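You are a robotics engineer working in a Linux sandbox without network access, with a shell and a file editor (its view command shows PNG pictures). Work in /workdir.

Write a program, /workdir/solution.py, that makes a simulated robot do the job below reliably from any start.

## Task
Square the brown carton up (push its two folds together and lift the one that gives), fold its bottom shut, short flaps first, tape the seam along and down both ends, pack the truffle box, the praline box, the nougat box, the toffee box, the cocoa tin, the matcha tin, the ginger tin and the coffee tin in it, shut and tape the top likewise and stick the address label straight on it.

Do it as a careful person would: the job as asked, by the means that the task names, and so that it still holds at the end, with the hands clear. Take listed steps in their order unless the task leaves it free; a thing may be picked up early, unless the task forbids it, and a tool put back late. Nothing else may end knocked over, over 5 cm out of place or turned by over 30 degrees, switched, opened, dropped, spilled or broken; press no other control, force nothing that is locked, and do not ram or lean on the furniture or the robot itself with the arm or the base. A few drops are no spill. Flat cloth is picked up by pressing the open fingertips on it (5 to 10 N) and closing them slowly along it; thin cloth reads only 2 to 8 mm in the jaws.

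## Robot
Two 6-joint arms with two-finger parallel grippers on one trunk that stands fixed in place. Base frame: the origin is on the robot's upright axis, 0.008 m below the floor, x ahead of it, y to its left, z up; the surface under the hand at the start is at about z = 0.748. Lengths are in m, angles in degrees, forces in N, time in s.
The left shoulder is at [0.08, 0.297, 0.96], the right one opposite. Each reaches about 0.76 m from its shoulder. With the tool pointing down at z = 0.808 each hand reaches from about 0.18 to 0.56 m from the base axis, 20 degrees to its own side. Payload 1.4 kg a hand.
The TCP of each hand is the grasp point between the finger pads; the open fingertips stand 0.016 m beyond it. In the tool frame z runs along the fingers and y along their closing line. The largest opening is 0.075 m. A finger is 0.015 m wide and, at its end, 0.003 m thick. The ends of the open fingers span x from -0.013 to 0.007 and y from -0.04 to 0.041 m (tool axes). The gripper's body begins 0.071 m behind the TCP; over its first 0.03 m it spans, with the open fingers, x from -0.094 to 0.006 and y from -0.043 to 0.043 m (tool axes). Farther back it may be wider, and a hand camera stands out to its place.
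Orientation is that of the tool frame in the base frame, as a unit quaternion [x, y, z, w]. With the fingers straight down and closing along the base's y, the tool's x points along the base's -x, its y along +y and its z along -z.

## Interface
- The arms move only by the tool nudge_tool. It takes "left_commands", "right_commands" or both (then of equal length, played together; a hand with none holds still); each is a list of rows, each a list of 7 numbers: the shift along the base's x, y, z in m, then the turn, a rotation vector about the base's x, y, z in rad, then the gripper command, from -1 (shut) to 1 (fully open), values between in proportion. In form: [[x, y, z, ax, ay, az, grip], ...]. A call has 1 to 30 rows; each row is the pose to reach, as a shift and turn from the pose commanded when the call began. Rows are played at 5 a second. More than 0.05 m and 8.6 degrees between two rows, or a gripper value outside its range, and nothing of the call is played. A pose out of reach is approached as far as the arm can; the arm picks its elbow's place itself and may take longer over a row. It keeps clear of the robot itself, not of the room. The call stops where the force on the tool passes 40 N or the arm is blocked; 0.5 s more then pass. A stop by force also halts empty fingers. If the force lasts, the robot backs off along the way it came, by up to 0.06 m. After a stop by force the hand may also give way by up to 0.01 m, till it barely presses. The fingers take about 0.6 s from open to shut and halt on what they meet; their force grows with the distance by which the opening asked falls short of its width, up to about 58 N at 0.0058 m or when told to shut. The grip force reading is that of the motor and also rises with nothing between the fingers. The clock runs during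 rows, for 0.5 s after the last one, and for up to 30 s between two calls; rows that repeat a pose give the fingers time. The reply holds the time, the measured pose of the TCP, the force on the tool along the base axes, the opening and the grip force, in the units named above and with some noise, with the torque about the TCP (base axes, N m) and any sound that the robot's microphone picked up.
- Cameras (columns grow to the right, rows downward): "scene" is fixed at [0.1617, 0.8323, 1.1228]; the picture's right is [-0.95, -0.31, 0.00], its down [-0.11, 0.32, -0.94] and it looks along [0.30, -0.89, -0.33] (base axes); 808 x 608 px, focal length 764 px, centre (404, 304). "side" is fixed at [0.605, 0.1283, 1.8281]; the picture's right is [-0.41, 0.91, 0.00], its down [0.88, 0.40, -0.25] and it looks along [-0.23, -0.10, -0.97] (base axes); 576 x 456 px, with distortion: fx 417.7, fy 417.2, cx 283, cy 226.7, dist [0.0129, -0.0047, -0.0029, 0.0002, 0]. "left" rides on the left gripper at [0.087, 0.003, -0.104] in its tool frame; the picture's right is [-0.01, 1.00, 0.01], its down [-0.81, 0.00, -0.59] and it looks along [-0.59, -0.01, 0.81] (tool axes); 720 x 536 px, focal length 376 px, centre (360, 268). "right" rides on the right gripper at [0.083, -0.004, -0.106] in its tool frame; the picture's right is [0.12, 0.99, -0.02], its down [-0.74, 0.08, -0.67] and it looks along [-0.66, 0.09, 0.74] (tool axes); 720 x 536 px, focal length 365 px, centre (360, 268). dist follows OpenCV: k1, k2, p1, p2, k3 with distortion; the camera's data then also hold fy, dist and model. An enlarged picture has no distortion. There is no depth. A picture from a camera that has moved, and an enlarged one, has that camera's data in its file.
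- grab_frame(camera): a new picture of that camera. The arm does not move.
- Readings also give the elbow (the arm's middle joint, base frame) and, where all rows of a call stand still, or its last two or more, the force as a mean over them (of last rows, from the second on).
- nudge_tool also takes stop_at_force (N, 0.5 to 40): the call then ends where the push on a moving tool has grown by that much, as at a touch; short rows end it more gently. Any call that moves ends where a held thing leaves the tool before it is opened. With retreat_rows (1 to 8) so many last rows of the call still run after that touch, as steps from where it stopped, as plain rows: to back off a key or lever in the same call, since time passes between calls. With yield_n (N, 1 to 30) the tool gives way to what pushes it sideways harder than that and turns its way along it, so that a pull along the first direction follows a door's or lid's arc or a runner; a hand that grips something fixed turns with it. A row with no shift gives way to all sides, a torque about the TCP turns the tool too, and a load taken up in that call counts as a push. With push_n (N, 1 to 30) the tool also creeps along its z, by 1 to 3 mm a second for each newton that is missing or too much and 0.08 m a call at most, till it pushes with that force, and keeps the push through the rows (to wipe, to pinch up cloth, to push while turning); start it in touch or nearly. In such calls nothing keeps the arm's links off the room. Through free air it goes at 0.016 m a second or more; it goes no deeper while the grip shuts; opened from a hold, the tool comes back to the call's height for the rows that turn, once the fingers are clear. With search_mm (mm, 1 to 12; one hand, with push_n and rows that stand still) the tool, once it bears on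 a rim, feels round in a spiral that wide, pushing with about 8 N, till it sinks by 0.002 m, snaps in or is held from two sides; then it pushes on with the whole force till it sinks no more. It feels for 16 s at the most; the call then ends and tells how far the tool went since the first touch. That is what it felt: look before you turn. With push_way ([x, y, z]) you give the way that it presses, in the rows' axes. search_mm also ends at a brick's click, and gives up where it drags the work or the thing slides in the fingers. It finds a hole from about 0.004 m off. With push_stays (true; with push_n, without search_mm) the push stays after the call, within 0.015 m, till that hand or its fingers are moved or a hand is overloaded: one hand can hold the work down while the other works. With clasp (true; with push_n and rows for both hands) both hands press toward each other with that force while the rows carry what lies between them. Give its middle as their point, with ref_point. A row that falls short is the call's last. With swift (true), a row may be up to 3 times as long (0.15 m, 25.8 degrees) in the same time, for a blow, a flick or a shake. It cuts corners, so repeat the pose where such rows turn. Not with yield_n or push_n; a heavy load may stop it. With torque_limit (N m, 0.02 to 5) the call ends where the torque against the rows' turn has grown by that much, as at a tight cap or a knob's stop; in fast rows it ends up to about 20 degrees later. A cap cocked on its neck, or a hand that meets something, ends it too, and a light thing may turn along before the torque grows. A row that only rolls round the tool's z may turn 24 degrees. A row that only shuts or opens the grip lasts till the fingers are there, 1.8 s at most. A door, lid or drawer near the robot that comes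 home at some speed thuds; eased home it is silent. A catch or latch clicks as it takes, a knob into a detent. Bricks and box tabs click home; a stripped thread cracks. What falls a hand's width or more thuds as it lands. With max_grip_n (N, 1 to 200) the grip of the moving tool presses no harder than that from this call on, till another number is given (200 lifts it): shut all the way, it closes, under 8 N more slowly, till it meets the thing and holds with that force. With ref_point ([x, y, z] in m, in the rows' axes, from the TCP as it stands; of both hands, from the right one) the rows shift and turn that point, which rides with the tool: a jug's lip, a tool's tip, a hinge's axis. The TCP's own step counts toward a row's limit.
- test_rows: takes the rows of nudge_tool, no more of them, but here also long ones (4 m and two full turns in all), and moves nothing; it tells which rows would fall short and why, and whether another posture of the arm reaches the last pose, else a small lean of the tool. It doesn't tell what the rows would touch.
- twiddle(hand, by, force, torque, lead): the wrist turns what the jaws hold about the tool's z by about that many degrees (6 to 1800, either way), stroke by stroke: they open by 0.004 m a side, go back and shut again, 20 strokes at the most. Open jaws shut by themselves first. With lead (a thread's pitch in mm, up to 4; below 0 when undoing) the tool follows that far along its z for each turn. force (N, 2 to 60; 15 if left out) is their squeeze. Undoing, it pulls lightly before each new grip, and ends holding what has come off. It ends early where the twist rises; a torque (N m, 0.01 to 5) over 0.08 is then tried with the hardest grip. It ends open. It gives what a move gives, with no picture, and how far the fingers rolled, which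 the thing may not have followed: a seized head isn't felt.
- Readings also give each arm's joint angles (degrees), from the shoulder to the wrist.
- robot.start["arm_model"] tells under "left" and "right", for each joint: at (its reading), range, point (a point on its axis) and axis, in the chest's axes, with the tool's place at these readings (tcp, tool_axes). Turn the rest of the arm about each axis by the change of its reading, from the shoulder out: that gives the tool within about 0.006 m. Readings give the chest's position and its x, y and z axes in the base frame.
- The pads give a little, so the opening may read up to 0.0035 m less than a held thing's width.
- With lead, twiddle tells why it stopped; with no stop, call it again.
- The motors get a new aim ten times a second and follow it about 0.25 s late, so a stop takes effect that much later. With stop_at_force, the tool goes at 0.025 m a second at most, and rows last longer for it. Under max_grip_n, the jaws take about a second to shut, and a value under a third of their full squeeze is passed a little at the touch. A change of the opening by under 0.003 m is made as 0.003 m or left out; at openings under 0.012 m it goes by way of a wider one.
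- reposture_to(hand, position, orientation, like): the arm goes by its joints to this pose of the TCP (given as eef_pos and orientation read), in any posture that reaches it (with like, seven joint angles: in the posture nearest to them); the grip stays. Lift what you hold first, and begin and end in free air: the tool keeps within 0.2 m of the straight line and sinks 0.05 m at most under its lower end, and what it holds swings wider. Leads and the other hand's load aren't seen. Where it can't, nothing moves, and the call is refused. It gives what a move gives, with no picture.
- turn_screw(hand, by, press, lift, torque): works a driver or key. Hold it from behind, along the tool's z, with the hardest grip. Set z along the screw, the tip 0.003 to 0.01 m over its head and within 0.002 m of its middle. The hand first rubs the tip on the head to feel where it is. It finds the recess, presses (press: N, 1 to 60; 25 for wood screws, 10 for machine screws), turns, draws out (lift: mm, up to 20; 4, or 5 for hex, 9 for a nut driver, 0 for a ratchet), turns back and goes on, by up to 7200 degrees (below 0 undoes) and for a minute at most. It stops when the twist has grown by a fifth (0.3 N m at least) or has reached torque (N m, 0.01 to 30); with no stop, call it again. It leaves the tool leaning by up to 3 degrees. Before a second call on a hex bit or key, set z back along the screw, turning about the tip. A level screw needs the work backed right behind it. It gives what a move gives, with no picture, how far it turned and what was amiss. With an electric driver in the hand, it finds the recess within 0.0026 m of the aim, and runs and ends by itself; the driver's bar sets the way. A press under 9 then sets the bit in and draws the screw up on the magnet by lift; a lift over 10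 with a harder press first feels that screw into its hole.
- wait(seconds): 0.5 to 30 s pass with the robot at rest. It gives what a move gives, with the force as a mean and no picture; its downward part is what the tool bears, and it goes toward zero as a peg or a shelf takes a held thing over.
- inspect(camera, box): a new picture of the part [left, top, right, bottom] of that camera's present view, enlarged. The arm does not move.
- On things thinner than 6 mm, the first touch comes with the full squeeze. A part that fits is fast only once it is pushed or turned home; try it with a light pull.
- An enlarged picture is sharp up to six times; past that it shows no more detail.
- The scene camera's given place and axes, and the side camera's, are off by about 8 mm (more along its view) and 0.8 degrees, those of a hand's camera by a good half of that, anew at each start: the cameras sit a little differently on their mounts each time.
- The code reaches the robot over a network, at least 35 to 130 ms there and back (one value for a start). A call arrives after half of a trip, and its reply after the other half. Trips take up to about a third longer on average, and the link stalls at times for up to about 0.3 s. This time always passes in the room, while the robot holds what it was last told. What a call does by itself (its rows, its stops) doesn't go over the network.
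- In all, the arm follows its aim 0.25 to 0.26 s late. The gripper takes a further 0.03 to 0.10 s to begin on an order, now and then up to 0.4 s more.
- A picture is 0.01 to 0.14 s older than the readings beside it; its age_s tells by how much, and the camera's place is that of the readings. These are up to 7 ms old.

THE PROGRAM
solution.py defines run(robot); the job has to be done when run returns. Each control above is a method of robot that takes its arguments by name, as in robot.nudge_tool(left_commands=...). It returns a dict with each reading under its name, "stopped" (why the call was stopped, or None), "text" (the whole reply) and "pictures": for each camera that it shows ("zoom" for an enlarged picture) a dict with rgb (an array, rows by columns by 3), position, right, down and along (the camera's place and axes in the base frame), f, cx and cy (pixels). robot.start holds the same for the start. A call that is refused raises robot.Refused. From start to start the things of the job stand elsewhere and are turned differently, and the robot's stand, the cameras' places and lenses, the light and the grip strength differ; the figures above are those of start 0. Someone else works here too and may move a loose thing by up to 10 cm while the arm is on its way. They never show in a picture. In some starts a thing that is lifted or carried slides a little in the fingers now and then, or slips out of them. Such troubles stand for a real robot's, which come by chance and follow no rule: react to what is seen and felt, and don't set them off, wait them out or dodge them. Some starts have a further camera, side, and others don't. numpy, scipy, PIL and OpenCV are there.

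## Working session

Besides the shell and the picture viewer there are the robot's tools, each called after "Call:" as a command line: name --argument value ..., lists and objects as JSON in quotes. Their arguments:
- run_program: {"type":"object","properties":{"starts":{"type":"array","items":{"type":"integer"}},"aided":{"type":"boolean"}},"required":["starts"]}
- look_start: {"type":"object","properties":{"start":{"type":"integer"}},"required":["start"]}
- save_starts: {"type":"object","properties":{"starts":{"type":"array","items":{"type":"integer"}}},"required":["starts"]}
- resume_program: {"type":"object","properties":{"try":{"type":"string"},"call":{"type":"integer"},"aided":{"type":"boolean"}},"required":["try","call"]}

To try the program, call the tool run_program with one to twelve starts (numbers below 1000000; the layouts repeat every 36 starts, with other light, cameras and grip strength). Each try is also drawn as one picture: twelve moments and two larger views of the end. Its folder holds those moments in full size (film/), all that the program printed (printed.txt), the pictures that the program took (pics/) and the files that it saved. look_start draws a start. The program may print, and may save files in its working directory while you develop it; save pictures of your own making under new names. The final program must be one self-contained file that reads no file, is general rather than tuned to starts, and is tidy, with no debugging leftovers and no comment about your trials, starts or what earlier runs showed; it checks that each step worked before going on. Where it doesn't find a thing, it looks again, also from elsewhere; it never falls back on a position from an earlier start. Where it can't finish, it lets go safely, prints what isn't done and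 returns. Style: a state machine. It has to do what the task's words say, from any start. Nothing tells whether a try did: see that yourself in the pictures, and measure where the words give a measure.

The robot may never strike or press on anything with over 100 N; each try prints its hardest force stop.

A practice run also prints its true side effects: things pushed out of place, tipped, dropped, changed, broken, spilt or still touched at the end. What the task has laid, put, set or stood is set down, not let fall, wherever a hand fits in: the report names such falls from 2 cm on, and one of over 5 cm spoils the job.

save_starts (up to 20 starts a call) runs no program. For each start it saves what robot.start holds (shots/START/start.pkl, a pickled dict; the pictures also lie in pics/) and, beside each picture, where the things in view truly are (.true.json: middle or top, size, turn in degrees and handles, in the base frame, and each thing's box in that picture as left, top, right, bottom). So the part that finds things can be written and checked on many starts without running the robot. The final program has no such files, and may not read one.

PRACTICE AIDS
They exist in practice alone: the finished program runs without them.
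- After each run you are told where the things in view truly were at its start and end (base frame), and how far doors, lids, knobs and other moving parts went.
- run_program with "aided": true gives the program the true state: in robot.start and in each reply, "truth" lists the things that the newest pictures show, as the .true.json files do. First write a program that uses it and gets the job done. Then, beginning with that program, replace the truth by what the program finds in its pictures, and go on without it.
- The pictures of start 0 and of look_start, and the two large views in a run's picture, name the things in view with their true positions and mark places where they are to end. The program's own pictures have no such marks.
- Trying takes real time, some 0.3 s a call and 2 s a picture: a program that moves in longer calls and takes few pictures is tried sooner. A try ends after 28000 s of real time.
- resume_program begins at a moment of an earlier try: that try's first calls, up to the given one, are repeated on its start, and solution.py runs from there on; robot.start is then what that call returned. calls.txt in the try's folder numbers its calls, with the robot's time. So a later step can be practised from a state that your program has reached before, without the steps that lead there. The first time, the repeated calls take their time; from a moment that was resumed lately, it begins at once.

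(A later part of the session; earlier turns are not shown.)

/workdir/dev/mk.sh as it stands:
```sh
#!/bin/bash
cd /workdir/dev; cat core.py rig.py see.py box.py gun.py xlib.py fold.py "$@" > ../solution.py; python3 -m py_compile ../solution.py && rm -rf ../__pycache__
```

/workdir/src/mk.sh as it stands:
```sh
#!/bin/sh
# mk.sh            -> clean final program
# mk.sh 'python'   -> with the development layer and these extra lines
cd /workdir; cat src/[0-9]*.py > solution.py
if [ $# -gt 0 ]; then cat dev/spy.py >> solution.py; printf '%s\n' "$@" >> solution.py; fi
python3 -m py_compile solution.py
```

```bash
cd /workdir; cat src/90_work.py
```

```text
# ---------------------------------------------------------------- working on the carton

FLOOR = BOARD - WALL
PLACES = [(Box, x, y, FLOOR) for x in (-.031, .03) for y in (.02, -.02)] + [(Tin, x, 0, FLOOR) for x in (-.031, .03)] + [
    (Tin, 0, y, FLOOR + Good.HEIGHT) for y in (.039, -.039)]
PROUD = .023
PACKING_RANGE, SHUTTING_RANGE = ((.42, .05), -120), (((.43, -.125), -46), ((.47, -.125), -44))


def tilts(place):
    """The tilts of the hand at which it fits between the short flaps, with a good at this place."""
    return (9, 11) if place[1] else (-8, -4)


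class Worker(Mover):
    """Squares, folds, tapes, tips, packs and labels."""

    # where the work is done

    def either(self, plan, carton, least=0.):
        return finest(plan.best(arm, carton.pose, self.surroundings(), None, least) for arm in self.arms)

    def holding(self, carton, grip=gun_grip(True)):
        """The left hand's steps while the gun goes along: it holds the flaps shut, then the carton steady."""
        steps = []
        for plan, part, wider in ((shutting_plan(), TAPING[:4], 0), (dab_plan(*STEADY), TAPING[3:], .025)):
            hand = np.vstack([hand_balls(Arm.FULL) + (0, 0, 0, wider), self.gun.balls(grip.inv())])
            gun = Step(1, self.right, [rolling(grip, *k).within(carton.pose) for k in part], hand)
            steps.append(plan.best(self.left, carton.pose, self.fixed(), gun.swept))
        return steps

    def fit_for_taping(self, carton, least=0.):
        merit = self.room_for(carton)
        if merit > least:
            merit = min(merit, taping_plan().best(self.right, carton.pose, self.fixed(), None, least).merit)
        return min(merit, *(step.merit for step in self.holding(carton))) if merit > least else merit

    def fit_for_shutting(self, carton, least=0.):
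        """How well the hands can fold and tape a carton that stands like this."""
        merit = self.fit_for_taping(carton, least)
        for plan in [*map(edge_plan, ENDS + SIDES), *map(squeeze_plan, ENDS)]:
            if merit > least:
                merit = min(merit, self.either(plan, carton, least).merit)
        return merit

    def packing(self, carton, place, tilt, least=0.):
        return packing_plan(tilt, *place[1:], place[0] is Box).best(self.left, carton.pose, self.surroundings(), None, least)

    def fit_for_packing(self, carton, least=0.):
        merit = self.room_for(carton)
        for place in PLACES:
            if merit > least:
                merit = min(merit, finest(self.packing(carton, place, tilt, least / 2.5) for tilt in tilts(place)).merit * 2.5)
        return merit

    def work_place(self, carton, packing):
        """The best place for the carton to be shut in, or packed in. It is best amid the range that the arms allow."""
        fitness, (middle, usual), (far, turn) = (self.fit_for_packing, PACKING_RANGE, (2, 600)) if packing else (
            self.fit_for_shutting, SHUTTING_RANGE[carton.closed], (.25, 40))
        others, choices = np.vstack([self.gun.balls(self.gun.pose)[::4, :3]] + [good.pose.p for good in self.goods if not good.packed]), []
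        for foot, change in product(self.grid((.28, .58), (-.22, .3), .015), np.linspace(-1, 1, 9) * (40 if packing else 12)):
            crowd = (Block(flat(foot, usual + change), (LONG / 2, SHORT / 2, 1)).distance(others) < .05).sum()
            choices.append((1 - .05 * crowd - norm(foot[:2] - middle) / far - abs(change) / turn, (foot, usual + change)))
        place = pick_best(choices, lambda place, least: fitness(carton.placed(*place), least), .6)
        check(place, 'there is no place to work on the carton')
        return carton.placed(*place)

    # squaring

    def squaring(self, blocks):
        """Both hands' steps, and the carton as it will lie after them."""
        carton = self.carton
        fold = carton.pose @ (vec(-LONG / 2, 0, -WALL / 2) - heading(carton.corner) * SHORT / 2)
        base, start = flat((*fold[:2], self.table.z), carton.pose.yaw), round(carton.corner) if carton.corner > 6 else 2
        options = [[squaring_plan(arm.side, off, start).best(arm, base, self.table.blocks(.011) + blocks[1:]) for arm in self.arms]
                   for off in (0, -.02, .02, -.035, .035)]
        return (max(options, key=lambda steps: round(min(step.merit for step in steps) * 4 + .4)),
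                carton.changed(None, 75).placed(base @ (X * .18), base.yaw, True))

    def course(self):
        """The room that it takes to square the flat carton, stand it up and work on it."""
        steps, carton = self.squaring(self.fixed())
        check(min(step.merit for step in steps) > 0, 'the hands do not reach the folds')
        parts = [*steps, carton]
        while carton.lying:
            carton, steps, stages = self.next_rest(carton, self.places[0])
            parts += steps + stages
            check(len(parts) < 25, 'there is no way to stand the carton up')
        for a, b in zip([carton] + self.places, self.places):
            parts += [between(a.facing(b.pose.yaw), b, share) for share in (.25, .5, .75, 1)]
        return np.vstack([zone_of(*parts, wider=.012), [(*self.feeder.pose @ (-X * far), .03) for far in (.05, .09, .13)]])

    def open_up(self, harder):
        """Push the two folds together, lift the right one, and bend the walls over so that they stay up."""
        carton, (left, right) = self.carton, self.arms
        steps, opened = self.squaring(self.fixed())
        check(min(step.merit for step in steps) > 0, 'the hands do not reach the folds')
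        self.make_room(zone_of(*steps))
        self.approach(*steps, opening=0)
        self.confirm_carton()
        ways = {step.arm: step.aims for step in steps}
        if carton.corner < 6:
            self.go({arm: (way[1] + Z * (self.table.z - (way[1].pose @ way[1].at)[2] - .004)).exerting(-Z * 4)
                     for arm, way in ways.items()}, speed=.03, hold=2)
            ways = {arm: [aim + Z * ((arm.pose @ arm.aim.at)[2] - self.table.z) for aim in way] for arm, way in ways.items()}
        self.go({arm: way[1] for arm, way in ways.items()}, speed=.03, hold=1)
        self.settle(left, right, tolerance=.001)
        along = carton.pose.R[:, 0]
        self.go({arm: way[2].exerting() + along * arm.side * .006 for arm, way in ways.items()}, speed=.03, hold=1)
        for first, last, share in ((2, 3, .35), (2, 4, harder), (4, 7, 1)):
            self.go({arm: [aim.exerting(aim.force * share) for aim in way[first:last]] for arm, way in ways.items()}, speed=.035, hold=1)
            if abs((left.lag() - right.lag()) @ along) > .025:
                self.go({arm: [aim.exerting() for aim in way[last - 1::-1]] for arm, way in ways.items()}, speed=.05)
                raise Trouble('the folds did not give')
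        self.go({arm: way[7:] for arm, way in ways.items()}, speed=.045, hold=15)
        self.go({right: [*ways[right][:-len(BENDING) - 1:-1], ways[right][-len(BENDING)] + along * .1]}, speed=.04)
        self.carton, self.likely = opened, [carton, opened.changed(None, 35).placed(opened.foot, carton.pose.yaw, True)]
        self.back_off({left: -left.aim.pose.R[:, 2] * .03, right: Z * .05})

    def shearing(self, target, sides, shift, turn, least=0.):
        """Both hands' steps that shear the tube past square by two flaps and bring it back to a target, and its stages."""
        carton, steps = self.carton, []
        over, last = (139, 94) if carton.corner < 90 else (75, 87)
        start, end = (np.r_[k.foot, k.pose.yaw, corner] for k, corner in ((carton, carton.corner), (target, last)))
        middle = np.r_[end[:3] + shift, end[3] + turn, over]
        stages = [carton.changed(None, k[4]).placed(k[:3], k[3]) for k in (start, *np.linspace(start, middle, 5), *np.linspace(middle, end, 4)[1:])]
        merit, model = min(map(self.room_for, stages[3:])) * 2, Carton(corner=round(carton.corner))
        for arm, side in zip(self.arms, sides):
            if merit <= least:
                return [Step()], stages
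            frames = [stage.hinge(side)[0] @ model.hinge(side)[0].inv() for stage in stages]
            other = Step(1, self.left, steps[0].aims[:2], steps[0].hand).swept if steps else None
            steps.append(pinch_plan(side, model.corner, (0,) * 8).best(arm, frames, self.surroundings(), other, least))
            merit = min(merit, steps[-1].merit)
        steps[0].merit = min(merit, ease(gap_between(*(step.balls for step in steps)).min())) if merit > 0 else merit
        return steps, stages

    def true_up(self, target):
        """Bend the standing tube's creases till it stays square, and set it at a target. Tells whether the hands could."""
        choices = [(1 - math.hypot(x, y) * 2 - abs(turn + 30) / 300, (sides, vec(x, y, 0), turn)) for sides, x, y, turn in product(
            (('back', 'right'), ('back', 'front'), ('left', 'right'), ('left', 'front')), (-.04, 0, .04), (-.04, 0, .04), (0, -15, -30, -45))]
        choice = pick_best(choices, lambda choice, least: self.shearing(target, *choice, least)[0][0].merit, .7)
        if not choice:
            return False
        steps, stages = self.shearing(target, *choice)
        self.make_room(zone_of(*steps, *stages))
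        self.pinch(*steps)
        self.carton, self.likely = stages[-1], [self.carton]
        self.go({step.arm: step.aims[2:6] for step in steps}, speed=.07, spin=25, hold=5)
        self.go({step.arm: step.aims[6:] for step in steps}, speed=.06, spin=20, hold=2)
        self.unpinch(*self.arms)
        return True

    # folding

    def keep_down(self, end, side):
        """One hand keeps a short flap down. Returns the other hand's step that bends a long flap over it."""
        carton, arm, blocks = self.carton, getattr(self, end), self.surroundings()
        step = edge_plan(side, round(carton.folds[side])).best(self.other(arm), carton.pose, blocks)
        check(step.merit > 0, f'the hands cannot get at the {side} flap')
        keep = keeping_plan(end, side).best(arm, carton.pose, blocks, Step(1, step.arm, step.aims[:-4], step.hand).swept)
        check(keep.merit > 0, f'the hands cannot keep the {end} flap down')
        self.approach(keep, opening=0)
        self.go({arm: keep.aims[1]}, speed=.04, hold=1)
        self.settle(arm, tolerance=.003, tries=2)
        arm.busy = True
        return step

    def bend(self, side, proud=None):
        """Press a flap down by its free edge, over a short one that may stand proud. Tells whether it went."""
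        carton = self.carton
        step = self.keep_down(proud, side) if proud else self.either(edge_plan(side, round(carton.folds[side])), carton)
        check(step.merit > 0, f'the hands cannot get at the {side} flap')
        arm, other, (above, first, *way) = step.arm, self.other(step.arm), step.aims
        self.approach(step, opening=0)
        self.confirm_carton()
        self.go({arm: first.exerting(-Z * 2)}, speed=.03, hold=1)
        self.carton, self.likely = carton.changed(**{side: 65 if side in ENDS else 45}), [carton]
        jammed = False
        for i, aim in enumerate(way):
            lag = arm.lag()
            jammed = lag[2] < (-.018 if i < len(way) - 3 else -.03)
            if jammed:
                self.likely.append(carton.changed(**{side: 25}))
                break
            if other.busy and i == len(way) - 4:
                self.stand_back(other)
            lag[2] *= i > 2
            arm.urge(.8 * lag)
            self.go({arm: aim}, speed=.05, hold=1)
        arm.relax()
        other.busy = False
        self.go({arm: [arm.aim.exerting(), arm.aim.exerting() + Z * (above.pose.p[2] - arm.aim.pose.p[2])]}, speed=.045)
        return not jammed

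    def stand_back(self, arm):
        """Take one hand away while the other stays at its work."""
        other = self.other(arm)
        self.back_off({arm: Z * .025})
        arm.busy, other.busy = False, True
        self.move(arm, raised(arm, arm.side * 35))
        other.busy = False

    def crease(self, side, opening):
        """Squeeze a short flap against its wall, so that it stays down. Returns how far the jaws closed."""
        step = self.either(squeeze_plan(side), self.carton)
        check(step.merit > 0, f'the hands cannot get at the {side} flap')
        arm, aims = step.arm, step.aims
        self.approach(step, opening=Arm.FULL)
        self.confirm_carton()
        self.go({arm: aims[1:3]}, speed=.05, hold=1)
        check(norm(arm.lag()) < .02, f'the jaws do not get over the {side} wall')
        for width in (.05, .03, opening, opening):
            self.go({arm: aims[3].exerting(opening=width)}, hold=3, max_grip_n=200)
        reached = arm.width
        self.go({arm: [aim.exerting(opening=Arm.FULL) for aim in aims[2::-1]]}, speed=.035)
        self.carton = self.carton.changed(**{side: 93 if reached < PROUD else 78})
        return reached

    # taping

    def press_roller(self, x, z, pitch, force):
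        """Roll the gun to a point of the seam, pressing. The left hand pushes back against it."""
        left, right = self.arms
        aim = rolling(right.grip, x, z, pitch, force).within(self.carton.pose)
        backing, inward = left.aim.exerting(Z * left.aim.force[2] - aim.force * (.5, .5, 0)), unit(aim.force)
        right.urge(inward * (right.shift @ inward) * -.6)
        for _ in range(3):
            stopped, lag = self.go({right: aim, left: backing}, speed=.04, hold=1), right.lag()
            astray = lag - inward * (lag @ inward)
            check(not stopped and abs(lag @ inward) < .025 and norm(astray) < .035, 'the roller left its course')
            right.urge(astray * .5)
            if norm(astray) < .012:
                return
        raise Trouble('the roller is stuck')

    def float_roller(self, pitch, *points):
        """Lead the roller through points close to the carton."""
        arm = self.right
        aims = [rolling(arm.grip, x, z, pitch).within(self.carton.pose) for x, z in points]
        self.go({arm: aims, self.left: self.left.aim.exerting(Z * self.left.aim.force[2])}, speed=.04, hold=1)
        for _ in range(4):
            if norm(arm.lag()) < .003:
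                return
            arm.urge(arm.lag())
            self.play({arm: [arm.aim] * 2})
        check(norm(arm.lag()) < .008, 'the roller does not get round the edge')

    def shut_flaps(self, step):
        """The left hand comes down astride the gap between the long flaps and holds them shut."""
        carton, arm = self.carton, self.left
        gap = carton.pose.R[:, 1] * FLAP / 2 * (sin(carton.folds['front']) - sin(carton.folds['back']))
        aims = [aim + gap * share for aim, share in zip(step.aims, (1, 1, .5, 0, 0, 0))]
        self.approach(Step(1, arm, aims, step.hand), opening=Arm.FULL)
        self.confirm_carton()
        self.go({arm: aims[1:]}, speed=.04, hold=2)
        check(arm.lag()[2] > -.012, 'the long flaps do not shut')
        self.carton, self.likely = carton.changed(**SHUT), [carton]
        shut = self.confirm_carton(.02)
        check(min(shut.folds[side] for side in SIDES) > 75, 'a long flap is not held down')
        self.carton = shut.changed(**SHUT)

    def roll_tape(self):
        """With the gun in the right hand: hold the long flaps shut and tape up one end, along the seam and down the other."""
        carton, (left, right), wide, high = self.carton, self.arms, AT_WALL + .005, ON_TOP + .004
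        hold, steady = self.holding(carton, right.grip)
        check(min(hold.merit, steady.merit) > 0, 'the left hand cannot hold the flaps down')
        self.move(right, rolling(right.grip, *TAPING[0]).within(carton.pose).pose)
        check(right.width > Gun.WIDTHS[0], 'the tape gun slipped from the jaws')
        right.busy, self.heard = True, []
        self.shut_flaps(hold)
        self.float_roller(10, (wide, -TAB))
        for z in (-TAB, -.042, -.025, -.008):
            self.press_roller(AT_WALL, z, 10, -X * 5.5)
        check('rip' in self.heard, 'the tape does not run')
        self.float_roller(10, (wide, -.008), (wide, .01), (.122, high), (.104, high))
        for point in ((.104, ON_TOP, 10), TAPING[3]):
            self.press_roller(*point, -Z * 6)
        self.back_off({left: Z * .03})
        self.dab(steady.aims[0].within(self.carton.pose @ carton.pose.inv()), 18)
        for point in (*TAPING[4:6], (-.08, ON_TOP, -42), TAPING[6]):
            self.press_roller(*point, -Z * 6)
        self.float_roller(-55, (-.1, high), (-.122, high), (-wide, .012))
        self.float_roller(-55, (-wide, -.01))
        for z in (-.01, -.026, -.042, -TAB):
            self.press_roller(-AT_WALL, z, -55, X * 6)
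        self.cut_tape()
        self.back_off({left: Z * .03})
        self.move(left, raised(left, 45))
        self.back_off({right: Z * .08})
        right.busy = False

    def cut_tape(self):
        """Tip the gun onto its blade till the tape has parted, and draw it away."""
        (left, right), self.heard = self.arms, []
        for pitch, force in ((-47, 5), (-41, 6), (-40, 8), (-39, 10), (-38, 11)):
            if 'snap' not in self.heard:
                self.press_roller(-AT_WALL, -TAB, pitch, X * force)
        right.relax()
        self.go({right: rolling(right.grip, -AT_WALL - .03, -TAB, -40).within(self.carton.pose),
                 left: left.aim.exerting(Z * left.aim.force[2])}, speed=.04, hold=1)

    def bare_spots(self):
        """At how many places of its course the tape is seen to be missing. The right hand looks round the far end for that."""
        carton, arm, end = self.carton, self.right, self.carton.hinge('right')[0]
        self.aim_camera(arm, end.p, lambda q: .06 * norm(q - arm.q) - unit(end.inv() @ arm.chain.pose(q) @ self.mounts[arm].p)[0])
        views, bare = [view for view in self.views if view.arm] + [self.look(arm)], 0
        for point, normal, least in [(vec(x, 0, BOARD), Z, .17) for x in np.linspace(-.09, .09, 5)] + [
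                (vec(side * (LONG / 2 + BOARD), 0, z), X * side, least) for side, least in ((1, .09), (-1, .2)) for z in (-.018, -.036)]:
            points, contrasts = carton.pose @ (point + np.outer((-.048, -.043, -.038, -.01, 0, .01, .038, .043, .048), Y)), []
            for view in views:
                pixels = view.project(points)
                if unit(view.pose.p - points[4]) @ carton.pose.R @ normal > .35 and view.shows(points, pixels).all():
                    before, middle, behind = np.log(view.colours(pixels).reshape(3, 3, 3).mean(1) + .035)
                    contrasts.append(min(norm(middle - card) for card in (before, behind, (before + behind) / 2)))
            bare += max(contrasts, default=1) < least
        return bare

    def dab(self, aim, force):
        """The left fingertips come down on a point and press."""
        self.travel({self.left: aim.pose + Z * .015}, self.blocks(), 0, .012)
        self.settle(self.left)
        self.go({self.left: [aim.exerting(-Z * 2), aim.exerting(-Z * force)]}, speed=.04, hold=2)

    # turning the carton over

    def tipping(self, start, goal, least=0.):
        """Both hands' steps to lift the carton by two points off its middle and lay it on its side."""
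        first, last = start.pose @ PIVOT, goal.pose @ vec(0, -PIVOT[1], -WALL - PIVOT[2])
        tall, ahead = math.hypot(SHORT / 2 + BOARD - PIVOT[1], WALL + FLAP + PIVOT[2]), -goal.pose.R[:, 2]
        foot = vec(*last[:2], self.table.z) - ahead * tall * .45
        points = [first, vec(*first[:2], self.table.z + tall + .004), foot + Z * (tall + .01)]
        points += [foot + tall * (Z * cos(a) + ahead * sin(a)) - Z * .004 for a in (5, 15, 27)] + [last - Z * .003]
        frames = [flat(point, (goal if i > 1 else start).pose.yaw) for i, point in enumerate(points)]
        return [pivot_plan(arm.side).best(arm, frames, self.surroundings(), None, least) for arm in self.arms]

    def tip_over(self, target):
        """Lay the carton, which stands on its open flaps, on its side with those toward the robot, or first slide it round for that."""
        start, model = self.carton, Carton(closed=True)

        def merit(choice, least):
            goal = model.placed(*choice, True)
            value = self.room_for(goal)
            if value > least:
                value = min(value, *(step.merit for step in self.tipping(start, goal, least)))
            if value > least:
                value = min(value, self.fit_for_standing(goal, target, least))
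            return value

        choices = [(1 - norm(foot - start.foot) * 2 - abs(turn) / 250, (foot + heading(start.pose.yaw + turn + 90) * .04, start.pose.yaw + turn))
                   for foot in self.grid((.3, .6), (-.2, .2), .03) for turn in range(-75, 16, 15)]
        choice = pick_best(choices, merit, .65)
        if start.pose.yaw > -60 and (not choice or merit(choice, 0) < .4):
            return self.slide(self.sliding_goal(start, lambda goal, _: (start.pose.yaw - goal.pose.yaw) / 50))
        check(choice, 'there is no room to turn the carton over')
        goal = model.placed(*choice, True)
        steps = self.tipping(start, goal)
        self.make_room(zone_of(goal, start.placed((start.foot + goal.foot) / 2, (start.pose.yaw + choice[1]) / 2)))
        inward = {step.arm: [step.arm.side * (goal if i > 1 else start).pose.R[:, 0] for i in range(7)] for step in steps}
        self.approach(*(Step(1, step.arm, [step.aims[0] + inward[step.arm][0] * -.02]) for step in steps), opening=0)
        self.confirm_carton()
        self.go({step.arm: [step.aims[0], step.aims[0].exerting(inward[step.arm][0] * 8)] for step in steps}, speed=.04, hold=2)
        self.carton, self.likely = goal, [start]
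        self.go({step.arm: [aim.exerting(way * 8 + Z * .45) for aim, way in zip(step.aims, inward[step.arm])] for step in steps},
                speed=.05, spin=15, hold=2)
        self.go({step.arm: [step.aims[-1], step.aims[-1] + inward[step.arm][-1] * -.025] for step in steps}, speed=.04)

    # packing

    def enter(self, place, tilt, opening=None):
        """Bring the left hand over a place in the carton. Returns its aims, for the long walls as they are seen from there."""
        step = self.packing(self.carton, place, tilt)
        check(step.merit > 0, 'the hand does not get into the carton')
        self.approach(step, opening=opening)
        across, shift = self.carton.pose.R[:, 1], self.confirm_carton(.016).pose.p - self.carton.pose.p
        return [aim + across * (shift @ across) for aim in step.aims]

    def thread(self, aims):
        """Lead the left hand through aims one by one, making up for what it strays sideways."""
        for aim in aims:
            self.go({self.left: aim}, speed=.07, hold=1)
            self.left.urge(self.left.lag() * (.6, .6, 0))

    def stow(self, good, place, tilt):
        """Put a good in its place in the carton."""
        arm = self.left
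        self.take_good(good, self.picking(good, tilt, OFF_MIDDLE))
        self.lift(arm)
        aims = self.enter(place, tilt)
        check(arm.width > good.WIDTHS[0], f'the {good.name} slipped from the jaws')
        self.thread(aims[:4] + [aims[4].toward(aims[3], .45)])
        if arm.lag()[2] < -.01:
            self.blocked[place] += 1
            if self.blocked[place] < 3:
                self.thread(aims[3::-1])
                raise Trouble(f'something lies where the {good.name} is to go')
        else:
            self.go({arm: aims[4] + Z * (.004 + arm.lag()[2])}, speed=.04, hold=1)
        self.release(arm, arm.width + .009)
        good.packed = True
        self.thread(aims[5:6])
        self.shove(aims)

    def shove(self, aims):
        """Push a box that the hand is over against the long wall, and leave the carton."""
        if aims[6:]:
            self.jaws(self.left, 0)
            self.thread(aims[6:8])
            self.go({self.left: aims[8]}, speed=.04, hold=1)
            self.left.relax()
            self.go({self.left: aims[8].toward(aims[7], .5)}, speed=.06)
        self.thread(aims[3::-1])

    # labelling

    def labelling(self, carton, least=0.):
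        """A merit; the steps that take the label, lay it on a long flap and hold it there; its place on the carton and in the jaws."""
        blocks, best, (left, right) = self.surroundings(), (least,), self.arms
        for skew, turn in product(range(-60, 31, 10), (1, -1)):
            grip = label_grip(skew * turn, turn)
            if right.held and angle(grip.R, right.grip.R) > 1:
                continue
            take = label_plan(skew * turn, turn, False).best(right, self.feeder.pose + Z * Feeder.HEIGHT, blocks + carton.blocks())
            worth = min(take.merit * 1.4, 1) * (1.6 - abs(skew) / 200)
            for place in (flat((0, y, BOARD), yaw) for y, yaw in product((-.04, .04), (180, 0)) if worth > 0):
                lay = label_plan(skew * turn, turn, True).best(right, carton.pose @ place, blocks + carton.blocks(SIDES), None, best[0] / worth)
                if lay.merit > 0:
                    hold = dab_plan(tuple((place @ (X * .035))[:2].round(3))).best(left, carton.pose, blocks, lay.swept)
                    if worth * min(lay.merit, hold.merit) > best[0]:
                        best = worth * min(lay.merit, hold.merit), take, lay, hold, place, grip
        return best

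    def take_label(self, step):
        arm = self.right
        self.aim_camera(arm, self.feeder.pose.p + Z * Feeder.HEIGHT, lambda q: norm(q - arm.solve(step.aims[0].pose)[0]))
        slip = self.confirm(self.feeder, arm)
        near, there, bent, *off = (aim.within(slip) for aim in step.aims)
        self.approach(Step(1, arm, [near, there], step.hand), opening=.036)
        self.go({arm: there}, speed=.04, hold=1)
        check(norm(arm.lag()) < .008, 'the jaws do not get onto the label')
        self.settle(arm, tries=2)
        self.play({arm: [there.toward(bent, share).exerting(opening=opening) for share, opening in (
            (0, .028), (0, .02), (0, .016), (.2, .016), (.4, .012), (.6, .012), (.75, .008), (.9, .004), *[(1, 0)] * 4)]}, max_grip_n=200)
        self.go({arm: off}, speed=.04, hold=1)

    def stick_label(self, take, lay, hold, place, grip):
        """Take the label from its feeder, lay it on the carton and press it down."""
        left, right = self.arms
        if not right.held:
            self.take_label(take)
            right.held, right.grip = Label('label'), grip
        self.move(right, lay.aims[0].pose + Z * .02)
        self.go({right: lay.aims[0]}, speed=.04, hold=1)
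        self.settle(right)
        self.go({right: lay.aims[1:-3]}, speed=.03, hold=1)
        right.held, right.busy = None, True
        self.dab(hold.aims[0], 6)
        self.jaws(right, .012, hold=3)
        self.go({right: lay.aims[-3:]}, speed=.03)
        self.stand_back(right)
        for along in (.018, 0, -.018, -.038):
            self.back_off({left: Z * .025})
            press = dab_plan(tuple((place @ (X * along))[:2].round(3))).best(left, self.carton.pose, self.surroundings())
            check(press.merit > 0, 'the hand cannot press the label down')
            self.dab(press.aims[0], 6)
        self.back_off({left: Z * .025})
```

```bash
cd /workdir; src/mk.sh "def UNTIL(job): return sum(job.failures.values())>6 or job.n>1600"; ls runs | tail -30; df -h . | tail -1; cat dev/lg.sh; cat dev/spy.py
```

```text
073_start10
073_start15
073_start2
073_start4
073_start7
074_start0
075_start0
076_start10
076_start15
076_start2
076_start4
077_start15
078_start15
079_start15
081_start3
082_start3
083_start0
083_start1
083_start12
083_start13
083_start5
083_start6
083_start8
083_start9
084_start0
085_start0
086_start8
087_start5
088_start5
089_start5
/dev/vda        252G   12G   70G  14% /
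#!/bin/sh
# lg.sh run [starts]: anomalies in the logs
r=$1; shift
for d in $(if [ $# -gt 0 ]; then for s in $@; do echo /workdir/runs/${r}_start$s; done; else ls -d /workdir/runs/${r}_start*; fi); do echo "--- ${d##*/}"; python3 - $d/log.txt <<'PY'
import sys,re
L=open(sys.argv[1]).read().split('\n')
for i,l in enumerate(L):
    if not l or l.startswith(('=','gauge','  places','Not done')) or re.search(r"None \[('heard: (snap|rip)',? ?)+\]",l): continue
    if 'crease' in l and 'held thing left' in l: continue
    m=re.search(r' off \((-?\d+),(-?\d+)\) (-?\d+)',l)
    if m and max(abs(int(k)) for k in m.groups())<8: continue
    m=re.search(r'see (\S+) \((-?\d+),(-?\d+),\d+\) y(-?\d+) .. c(\d+).*T\((-?\d+),(-?\d+),\d+\) y(-?\d+) t-?\d+ c(\d+)',l)
    if m:
        s,x,y,a,c,X,Y,A,C=map(float,m.groups())
        if s>1.1 and (l.endswith('?') or max(abs(x-X),abs(y-Y))<7 and abs(a-A)<3 and abs(c-C)<5): continue
    n='' if l[0]==' ' else next((re.search(r'#\d+',k).group()+' ' for k in L[i:] if k.startswith('=')),'')
    print(n+l.strip().replace('; the commanded pose is now the measured one','')[:170])
PY
done


# ================================================================ development layer
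import glob, io, os, pickle, time, traceback
np.set_printoptions(precision=3, suppress=True, linewidth=170)


def dumps(x):
    class P(pickle.Pickler):
        def persistent_id(s, o):
            if isinstance(o, type) and globals().get(o.__name__) is o and o.__name__ != 'Counter':
                return o.__name__
            if isinstance(o, Colour):
                return next((k for k in ('BROWN', 'RED', 'AMBER', 'NAVY', 'DARK', 'WHITE', 'CREAM') if globals()[k] is o), None)
    f = io.BytesIO(); P(f, 4).dump(x); return f.getvalue()


def load(path):
    class U(pickle.Unpickler):
        def persistent_load(s, k): return globals()[k]
    return U(open(path, 'rb')).load()


shout = print
if '__file__' not in globals() or 'dev' not in __file__:
    def print(*a, **k): shout(*a, file=open('log.txt', 'a'))


def mm(v): return '(' + ','.join('%.0f' % (k * 1e3) for k in v) + ')'


class Spy(Job):
    LOUD = ()

    def __init__(s, robot):
        s.n, s.truth, s.G, s.t, s.cpu = 0, {}, Pose(), 0, time.process_time()
        s.note(robot.start)
        super().__init__(robot)

    def note(s, r):
        s.t = r.get('time', s.t)
        s.truth.update({t['name']: dict(t, n=s.n) for t in r.get('truth') or []})

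    def call(s, name, **k):
        s.n += 1
        r = super().call(name, **k); s.note(r)
        if name == 'nudge_tool':
            s.extra += [l for l in r['text'].split('\n') if not (l.startswith(('left_', 'right_', 'chest', 'time', 'stops so far')) or 'joints allow' in l)]
            open('truths.pkl', 'ab').write(pickle.dumps((s.n, s.truth, [(a.q, a.width, a.force, a.nominal.solve(Pose(a.command.p + k[a.name + '_commands'][-1][:3], Rotation.from_rotvec(k[a.name + '_commands'][-1][3:6]).as_matrix() @ a.command.R))[0] + a.errors[:6] if a.name + '_commands' in k else None, a.bias) for a in s.arms])))
        return r

    def play(s, rows, **k):
        s.extra = []
        stopped = super().play(rows, **k)
        who = [f.name for f in traceback.extract_stack()[:-1] if f.name not in ('play', 'go', 'call', 'follow', 'move', 'approach')][-2:]
        line = '#%d %.0fs %s ' % (s.n, s.t, '.'.join(who)) + ' '.join(
            '%s%s e%s F%s w%.0f' % (a.name[0], mm(a.pose @ a.aim.at - Z * (s.table.z if s.table else 0)), mm(-a.lag()), mm(a.force / 1e3), a.width * 1e3)
            for a in rows) + ' | ' + s.carton_truth() + (' !! %s %s' % (stopped or '', s.extra) if s.extra or stopped else '')
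        open('trace.txt', 'a').write(line + '\n')
        if stopped or any('rip' not in e for e in s.extra): print('  !!', s.n, '.'.join(who), stopped, [e[:90] for e in s.extra])
        return stopped

    def true_carton(s):
        T, c = s.truth, s.carton
        if c is None or 'brown carton back wall' not in T: return None
        middle = s.G @ ((vec(*T['brown carton']['centre']) + T['brown carton back wall']['centre']) / 2)
        flaps = [t for k, t in T.items() if k.endswith('flap')]
        yaw = c.pose.yaw + wrap(T['brown carton']['yaw'] + s.G.yaw - c.pose.yaw, 180)
        c = c.placed(vec(*middle[:2], s.table.z), yaw, c.lying)
        near = {k: min(flaps, key=lambda t: norm(s.G @ vec(*t['pivot']) - c.hinge(k)[0].p)) for k in c.folds}
        return middle, yaw, T['brown carton']['tilt'], T['brown carton left wall']['now'], {k: t['now'] for k, t in near.items()}, near

    def carton_truth(s):
        try:
            middle, yaw, tilt, corner, folds, _ = s.true_carton()
            return 'T%s y%.0f t%.0f c%.0f f%s' % (mm(middle - Z * s.table.z), yaw, tilt, corner, '/'.join('%.0f' % f for f in folds.values())) + '?' * (s.n - min(s.truth[k]['n'] for k in ('brown carton', 'brown carton back wall', 'brown carton left wall')) > 3)
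        except Exception:
            return ''

    def look(s, arm=None):
        view = super().look(arm); view.name = '%d%s' % (s.n, arm.name[0] if arm else 's')
        d = dict(view.__dict__, rgb=cv2.imencode('.png', view.rgb, [cv2.IMWRITE_PNG_COMPRESSION, 1])[1], arm=arm and arm.name)
        os.makedirs('v', exist_ok=True); open('v/%s.pkl' % view.name, 'wb').write(dumps((d, s.truth)))
        return view

    def calibrate(s):
        views = super().calibrate()
        t = s.truth.get('brown carton')
        if t:
            s.G = flat(s.carton.foot, s.carton.pose.yaw) @ flat((vec(*t['centre']) + s.truth['brown carton back wall']['centre']) / 2 * (1, 1, 0) + Z * t['foot_top_z'][0], t['yaw']).inv()
            print('gauge', mm(s.G @ s.carton.foot - s.carton.foot), '%.1f' % s.G.yaw)
        return views

    def true_pose(s, thing):
        t = s.truth.get({'tape gun': 'red tape gun', 'label feeder': 'address label'}.get(thing.name, thing.name))
        return t and flat(s.G @ vec(*t['centre']), t.get('yaw', 0) + s.G.yaw + 90 * (thing is s.feeder))

    def compare(s, thing, limit=0):
        t = s.true_pose(thing)
        if t and thing.pose:
            d, a = (thing.pose.p - t.p)[:2], 0 if isinstance(thing, Tin) else wrap(thing.pose.yaw - t.yaw, 90 if isinstance(thing, Box) else 360)
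            if norm(d) > limit or abs(a) > limit * 1e3: print('  #%d %s off %s %.0f' % (s.n, thing.name, mm(d), a))

    def find(s, thing, views):
        r = super().find(thing, views)
        s.compare(thing, .008) if r else print('  not found', thing.name)
        return r

    def confirm(s, thing, arm):
        try: return super().confirm(thing, arm)
        finally: s.compare(thing, .004)

    def fit_carton(s, views, guess):
        r = super().fit_carton(views, guess)
        open('fits.pkl', 'ab').write(dumps(([v.name for v in views], guess, s.table.z, s.G, s.truth, s.state)))
        s.fitted = max(getattr(s, 'fitted', (0, 0, 0)), (s.n, *r[:2]), key=lambda k: k[:2])
        return r

    def seen(s, tag):
        _, share, c = s.fitted
        print('  #%d %s %.2f %s y%.0f %s c%.0f f%s | %s' % (s.n, tag, share, mm(c.middle - Z * s.table.z), c.pose.yaw, 'LY' if c.lying else 'UP', c.corner,
                                                          '/'.join('%.0f' % f for f in c.folds.values()), s.carton_truth()))

    def see_carton(s, *others):
        try: return super().see_carton(*others)
        finally: s.seen('see')

    def confirm_carton(s, *a):
        try: return super().confirm_carton(*a)
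        except Trouble:
            s.seen('CONF'); raise

    def bare_spots(s):
        r = super().bare_spots(); print('  #%d bare %d facing %.2f' % (s.n, r, unit(s.right.pose @ s.mounts[s.right].p - s.carton.hinge('right')[0].p) @ s.carton.pose.R[:, 0])); return r

    def course(s):
        print('  places', [mm(p.foot[:2]) + '%.0f' % p.pose.yaw for p in s.places]); return super().course()

    def step(s):
        was = s.state
        super().step(); s.keep()
        print('= %s -> %s #%d %.0fs cpu%.0f' % (was, s.state, s.n, s.t, time.process_time() - s.cpu), flush=True)
        if UNTIL(s): s.state = None

    def keep(s):
        robot, s.robot = s.robot, None
        open('s%d.pkl' % s.n, 'wb').write(dumps(s)); s.robot = robot
        open('index.txt', 'a').write('%d %.2f %.4f %.4f\n' % (s.n, s.t, *s.left.read_pose.p[:2]))


def resumed(robot):
    r = robot.start
    for path in sorted(glob.glob('/workdir/runs/*/index.txt'), reverse=True):
        for l in open(path):
            n, t, x, y = map(float, l.split())
            if abs(t - r["time"]) < 25 and abs(x - r["left_eef_pos"][0]) + abs(y - r["left_eef_pos"][1]) < .03 and n in np.atleast_1d(RESUME):
                job = load(os.path.dirname(path) + '/s%d.pkl' % n); job.robot, job.cpu = robot, time.process_time(); job.note(r); job.heard = []
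                for a in job.arms:
                    was = a.read_pose; a.read(r)
                    if norm(was.p - a.read_pose.p) > .003: a.restart(); a.adrift = True
                print('resumed', path[14:-10], n)
                return job
    raise Exception('no state %s %s' % (r['time'], r['left_eef_pos']))


def run(robot):
    job = resumed(robot) if robot.start['time'] > 1 else Spy(robot)
    HOOK(job)
    job.run()
    shout('done', job.done, dict(job.failures), job.n)


def HOOK(job): pass
def UNTIL(job): return False
RESUME = 0
```

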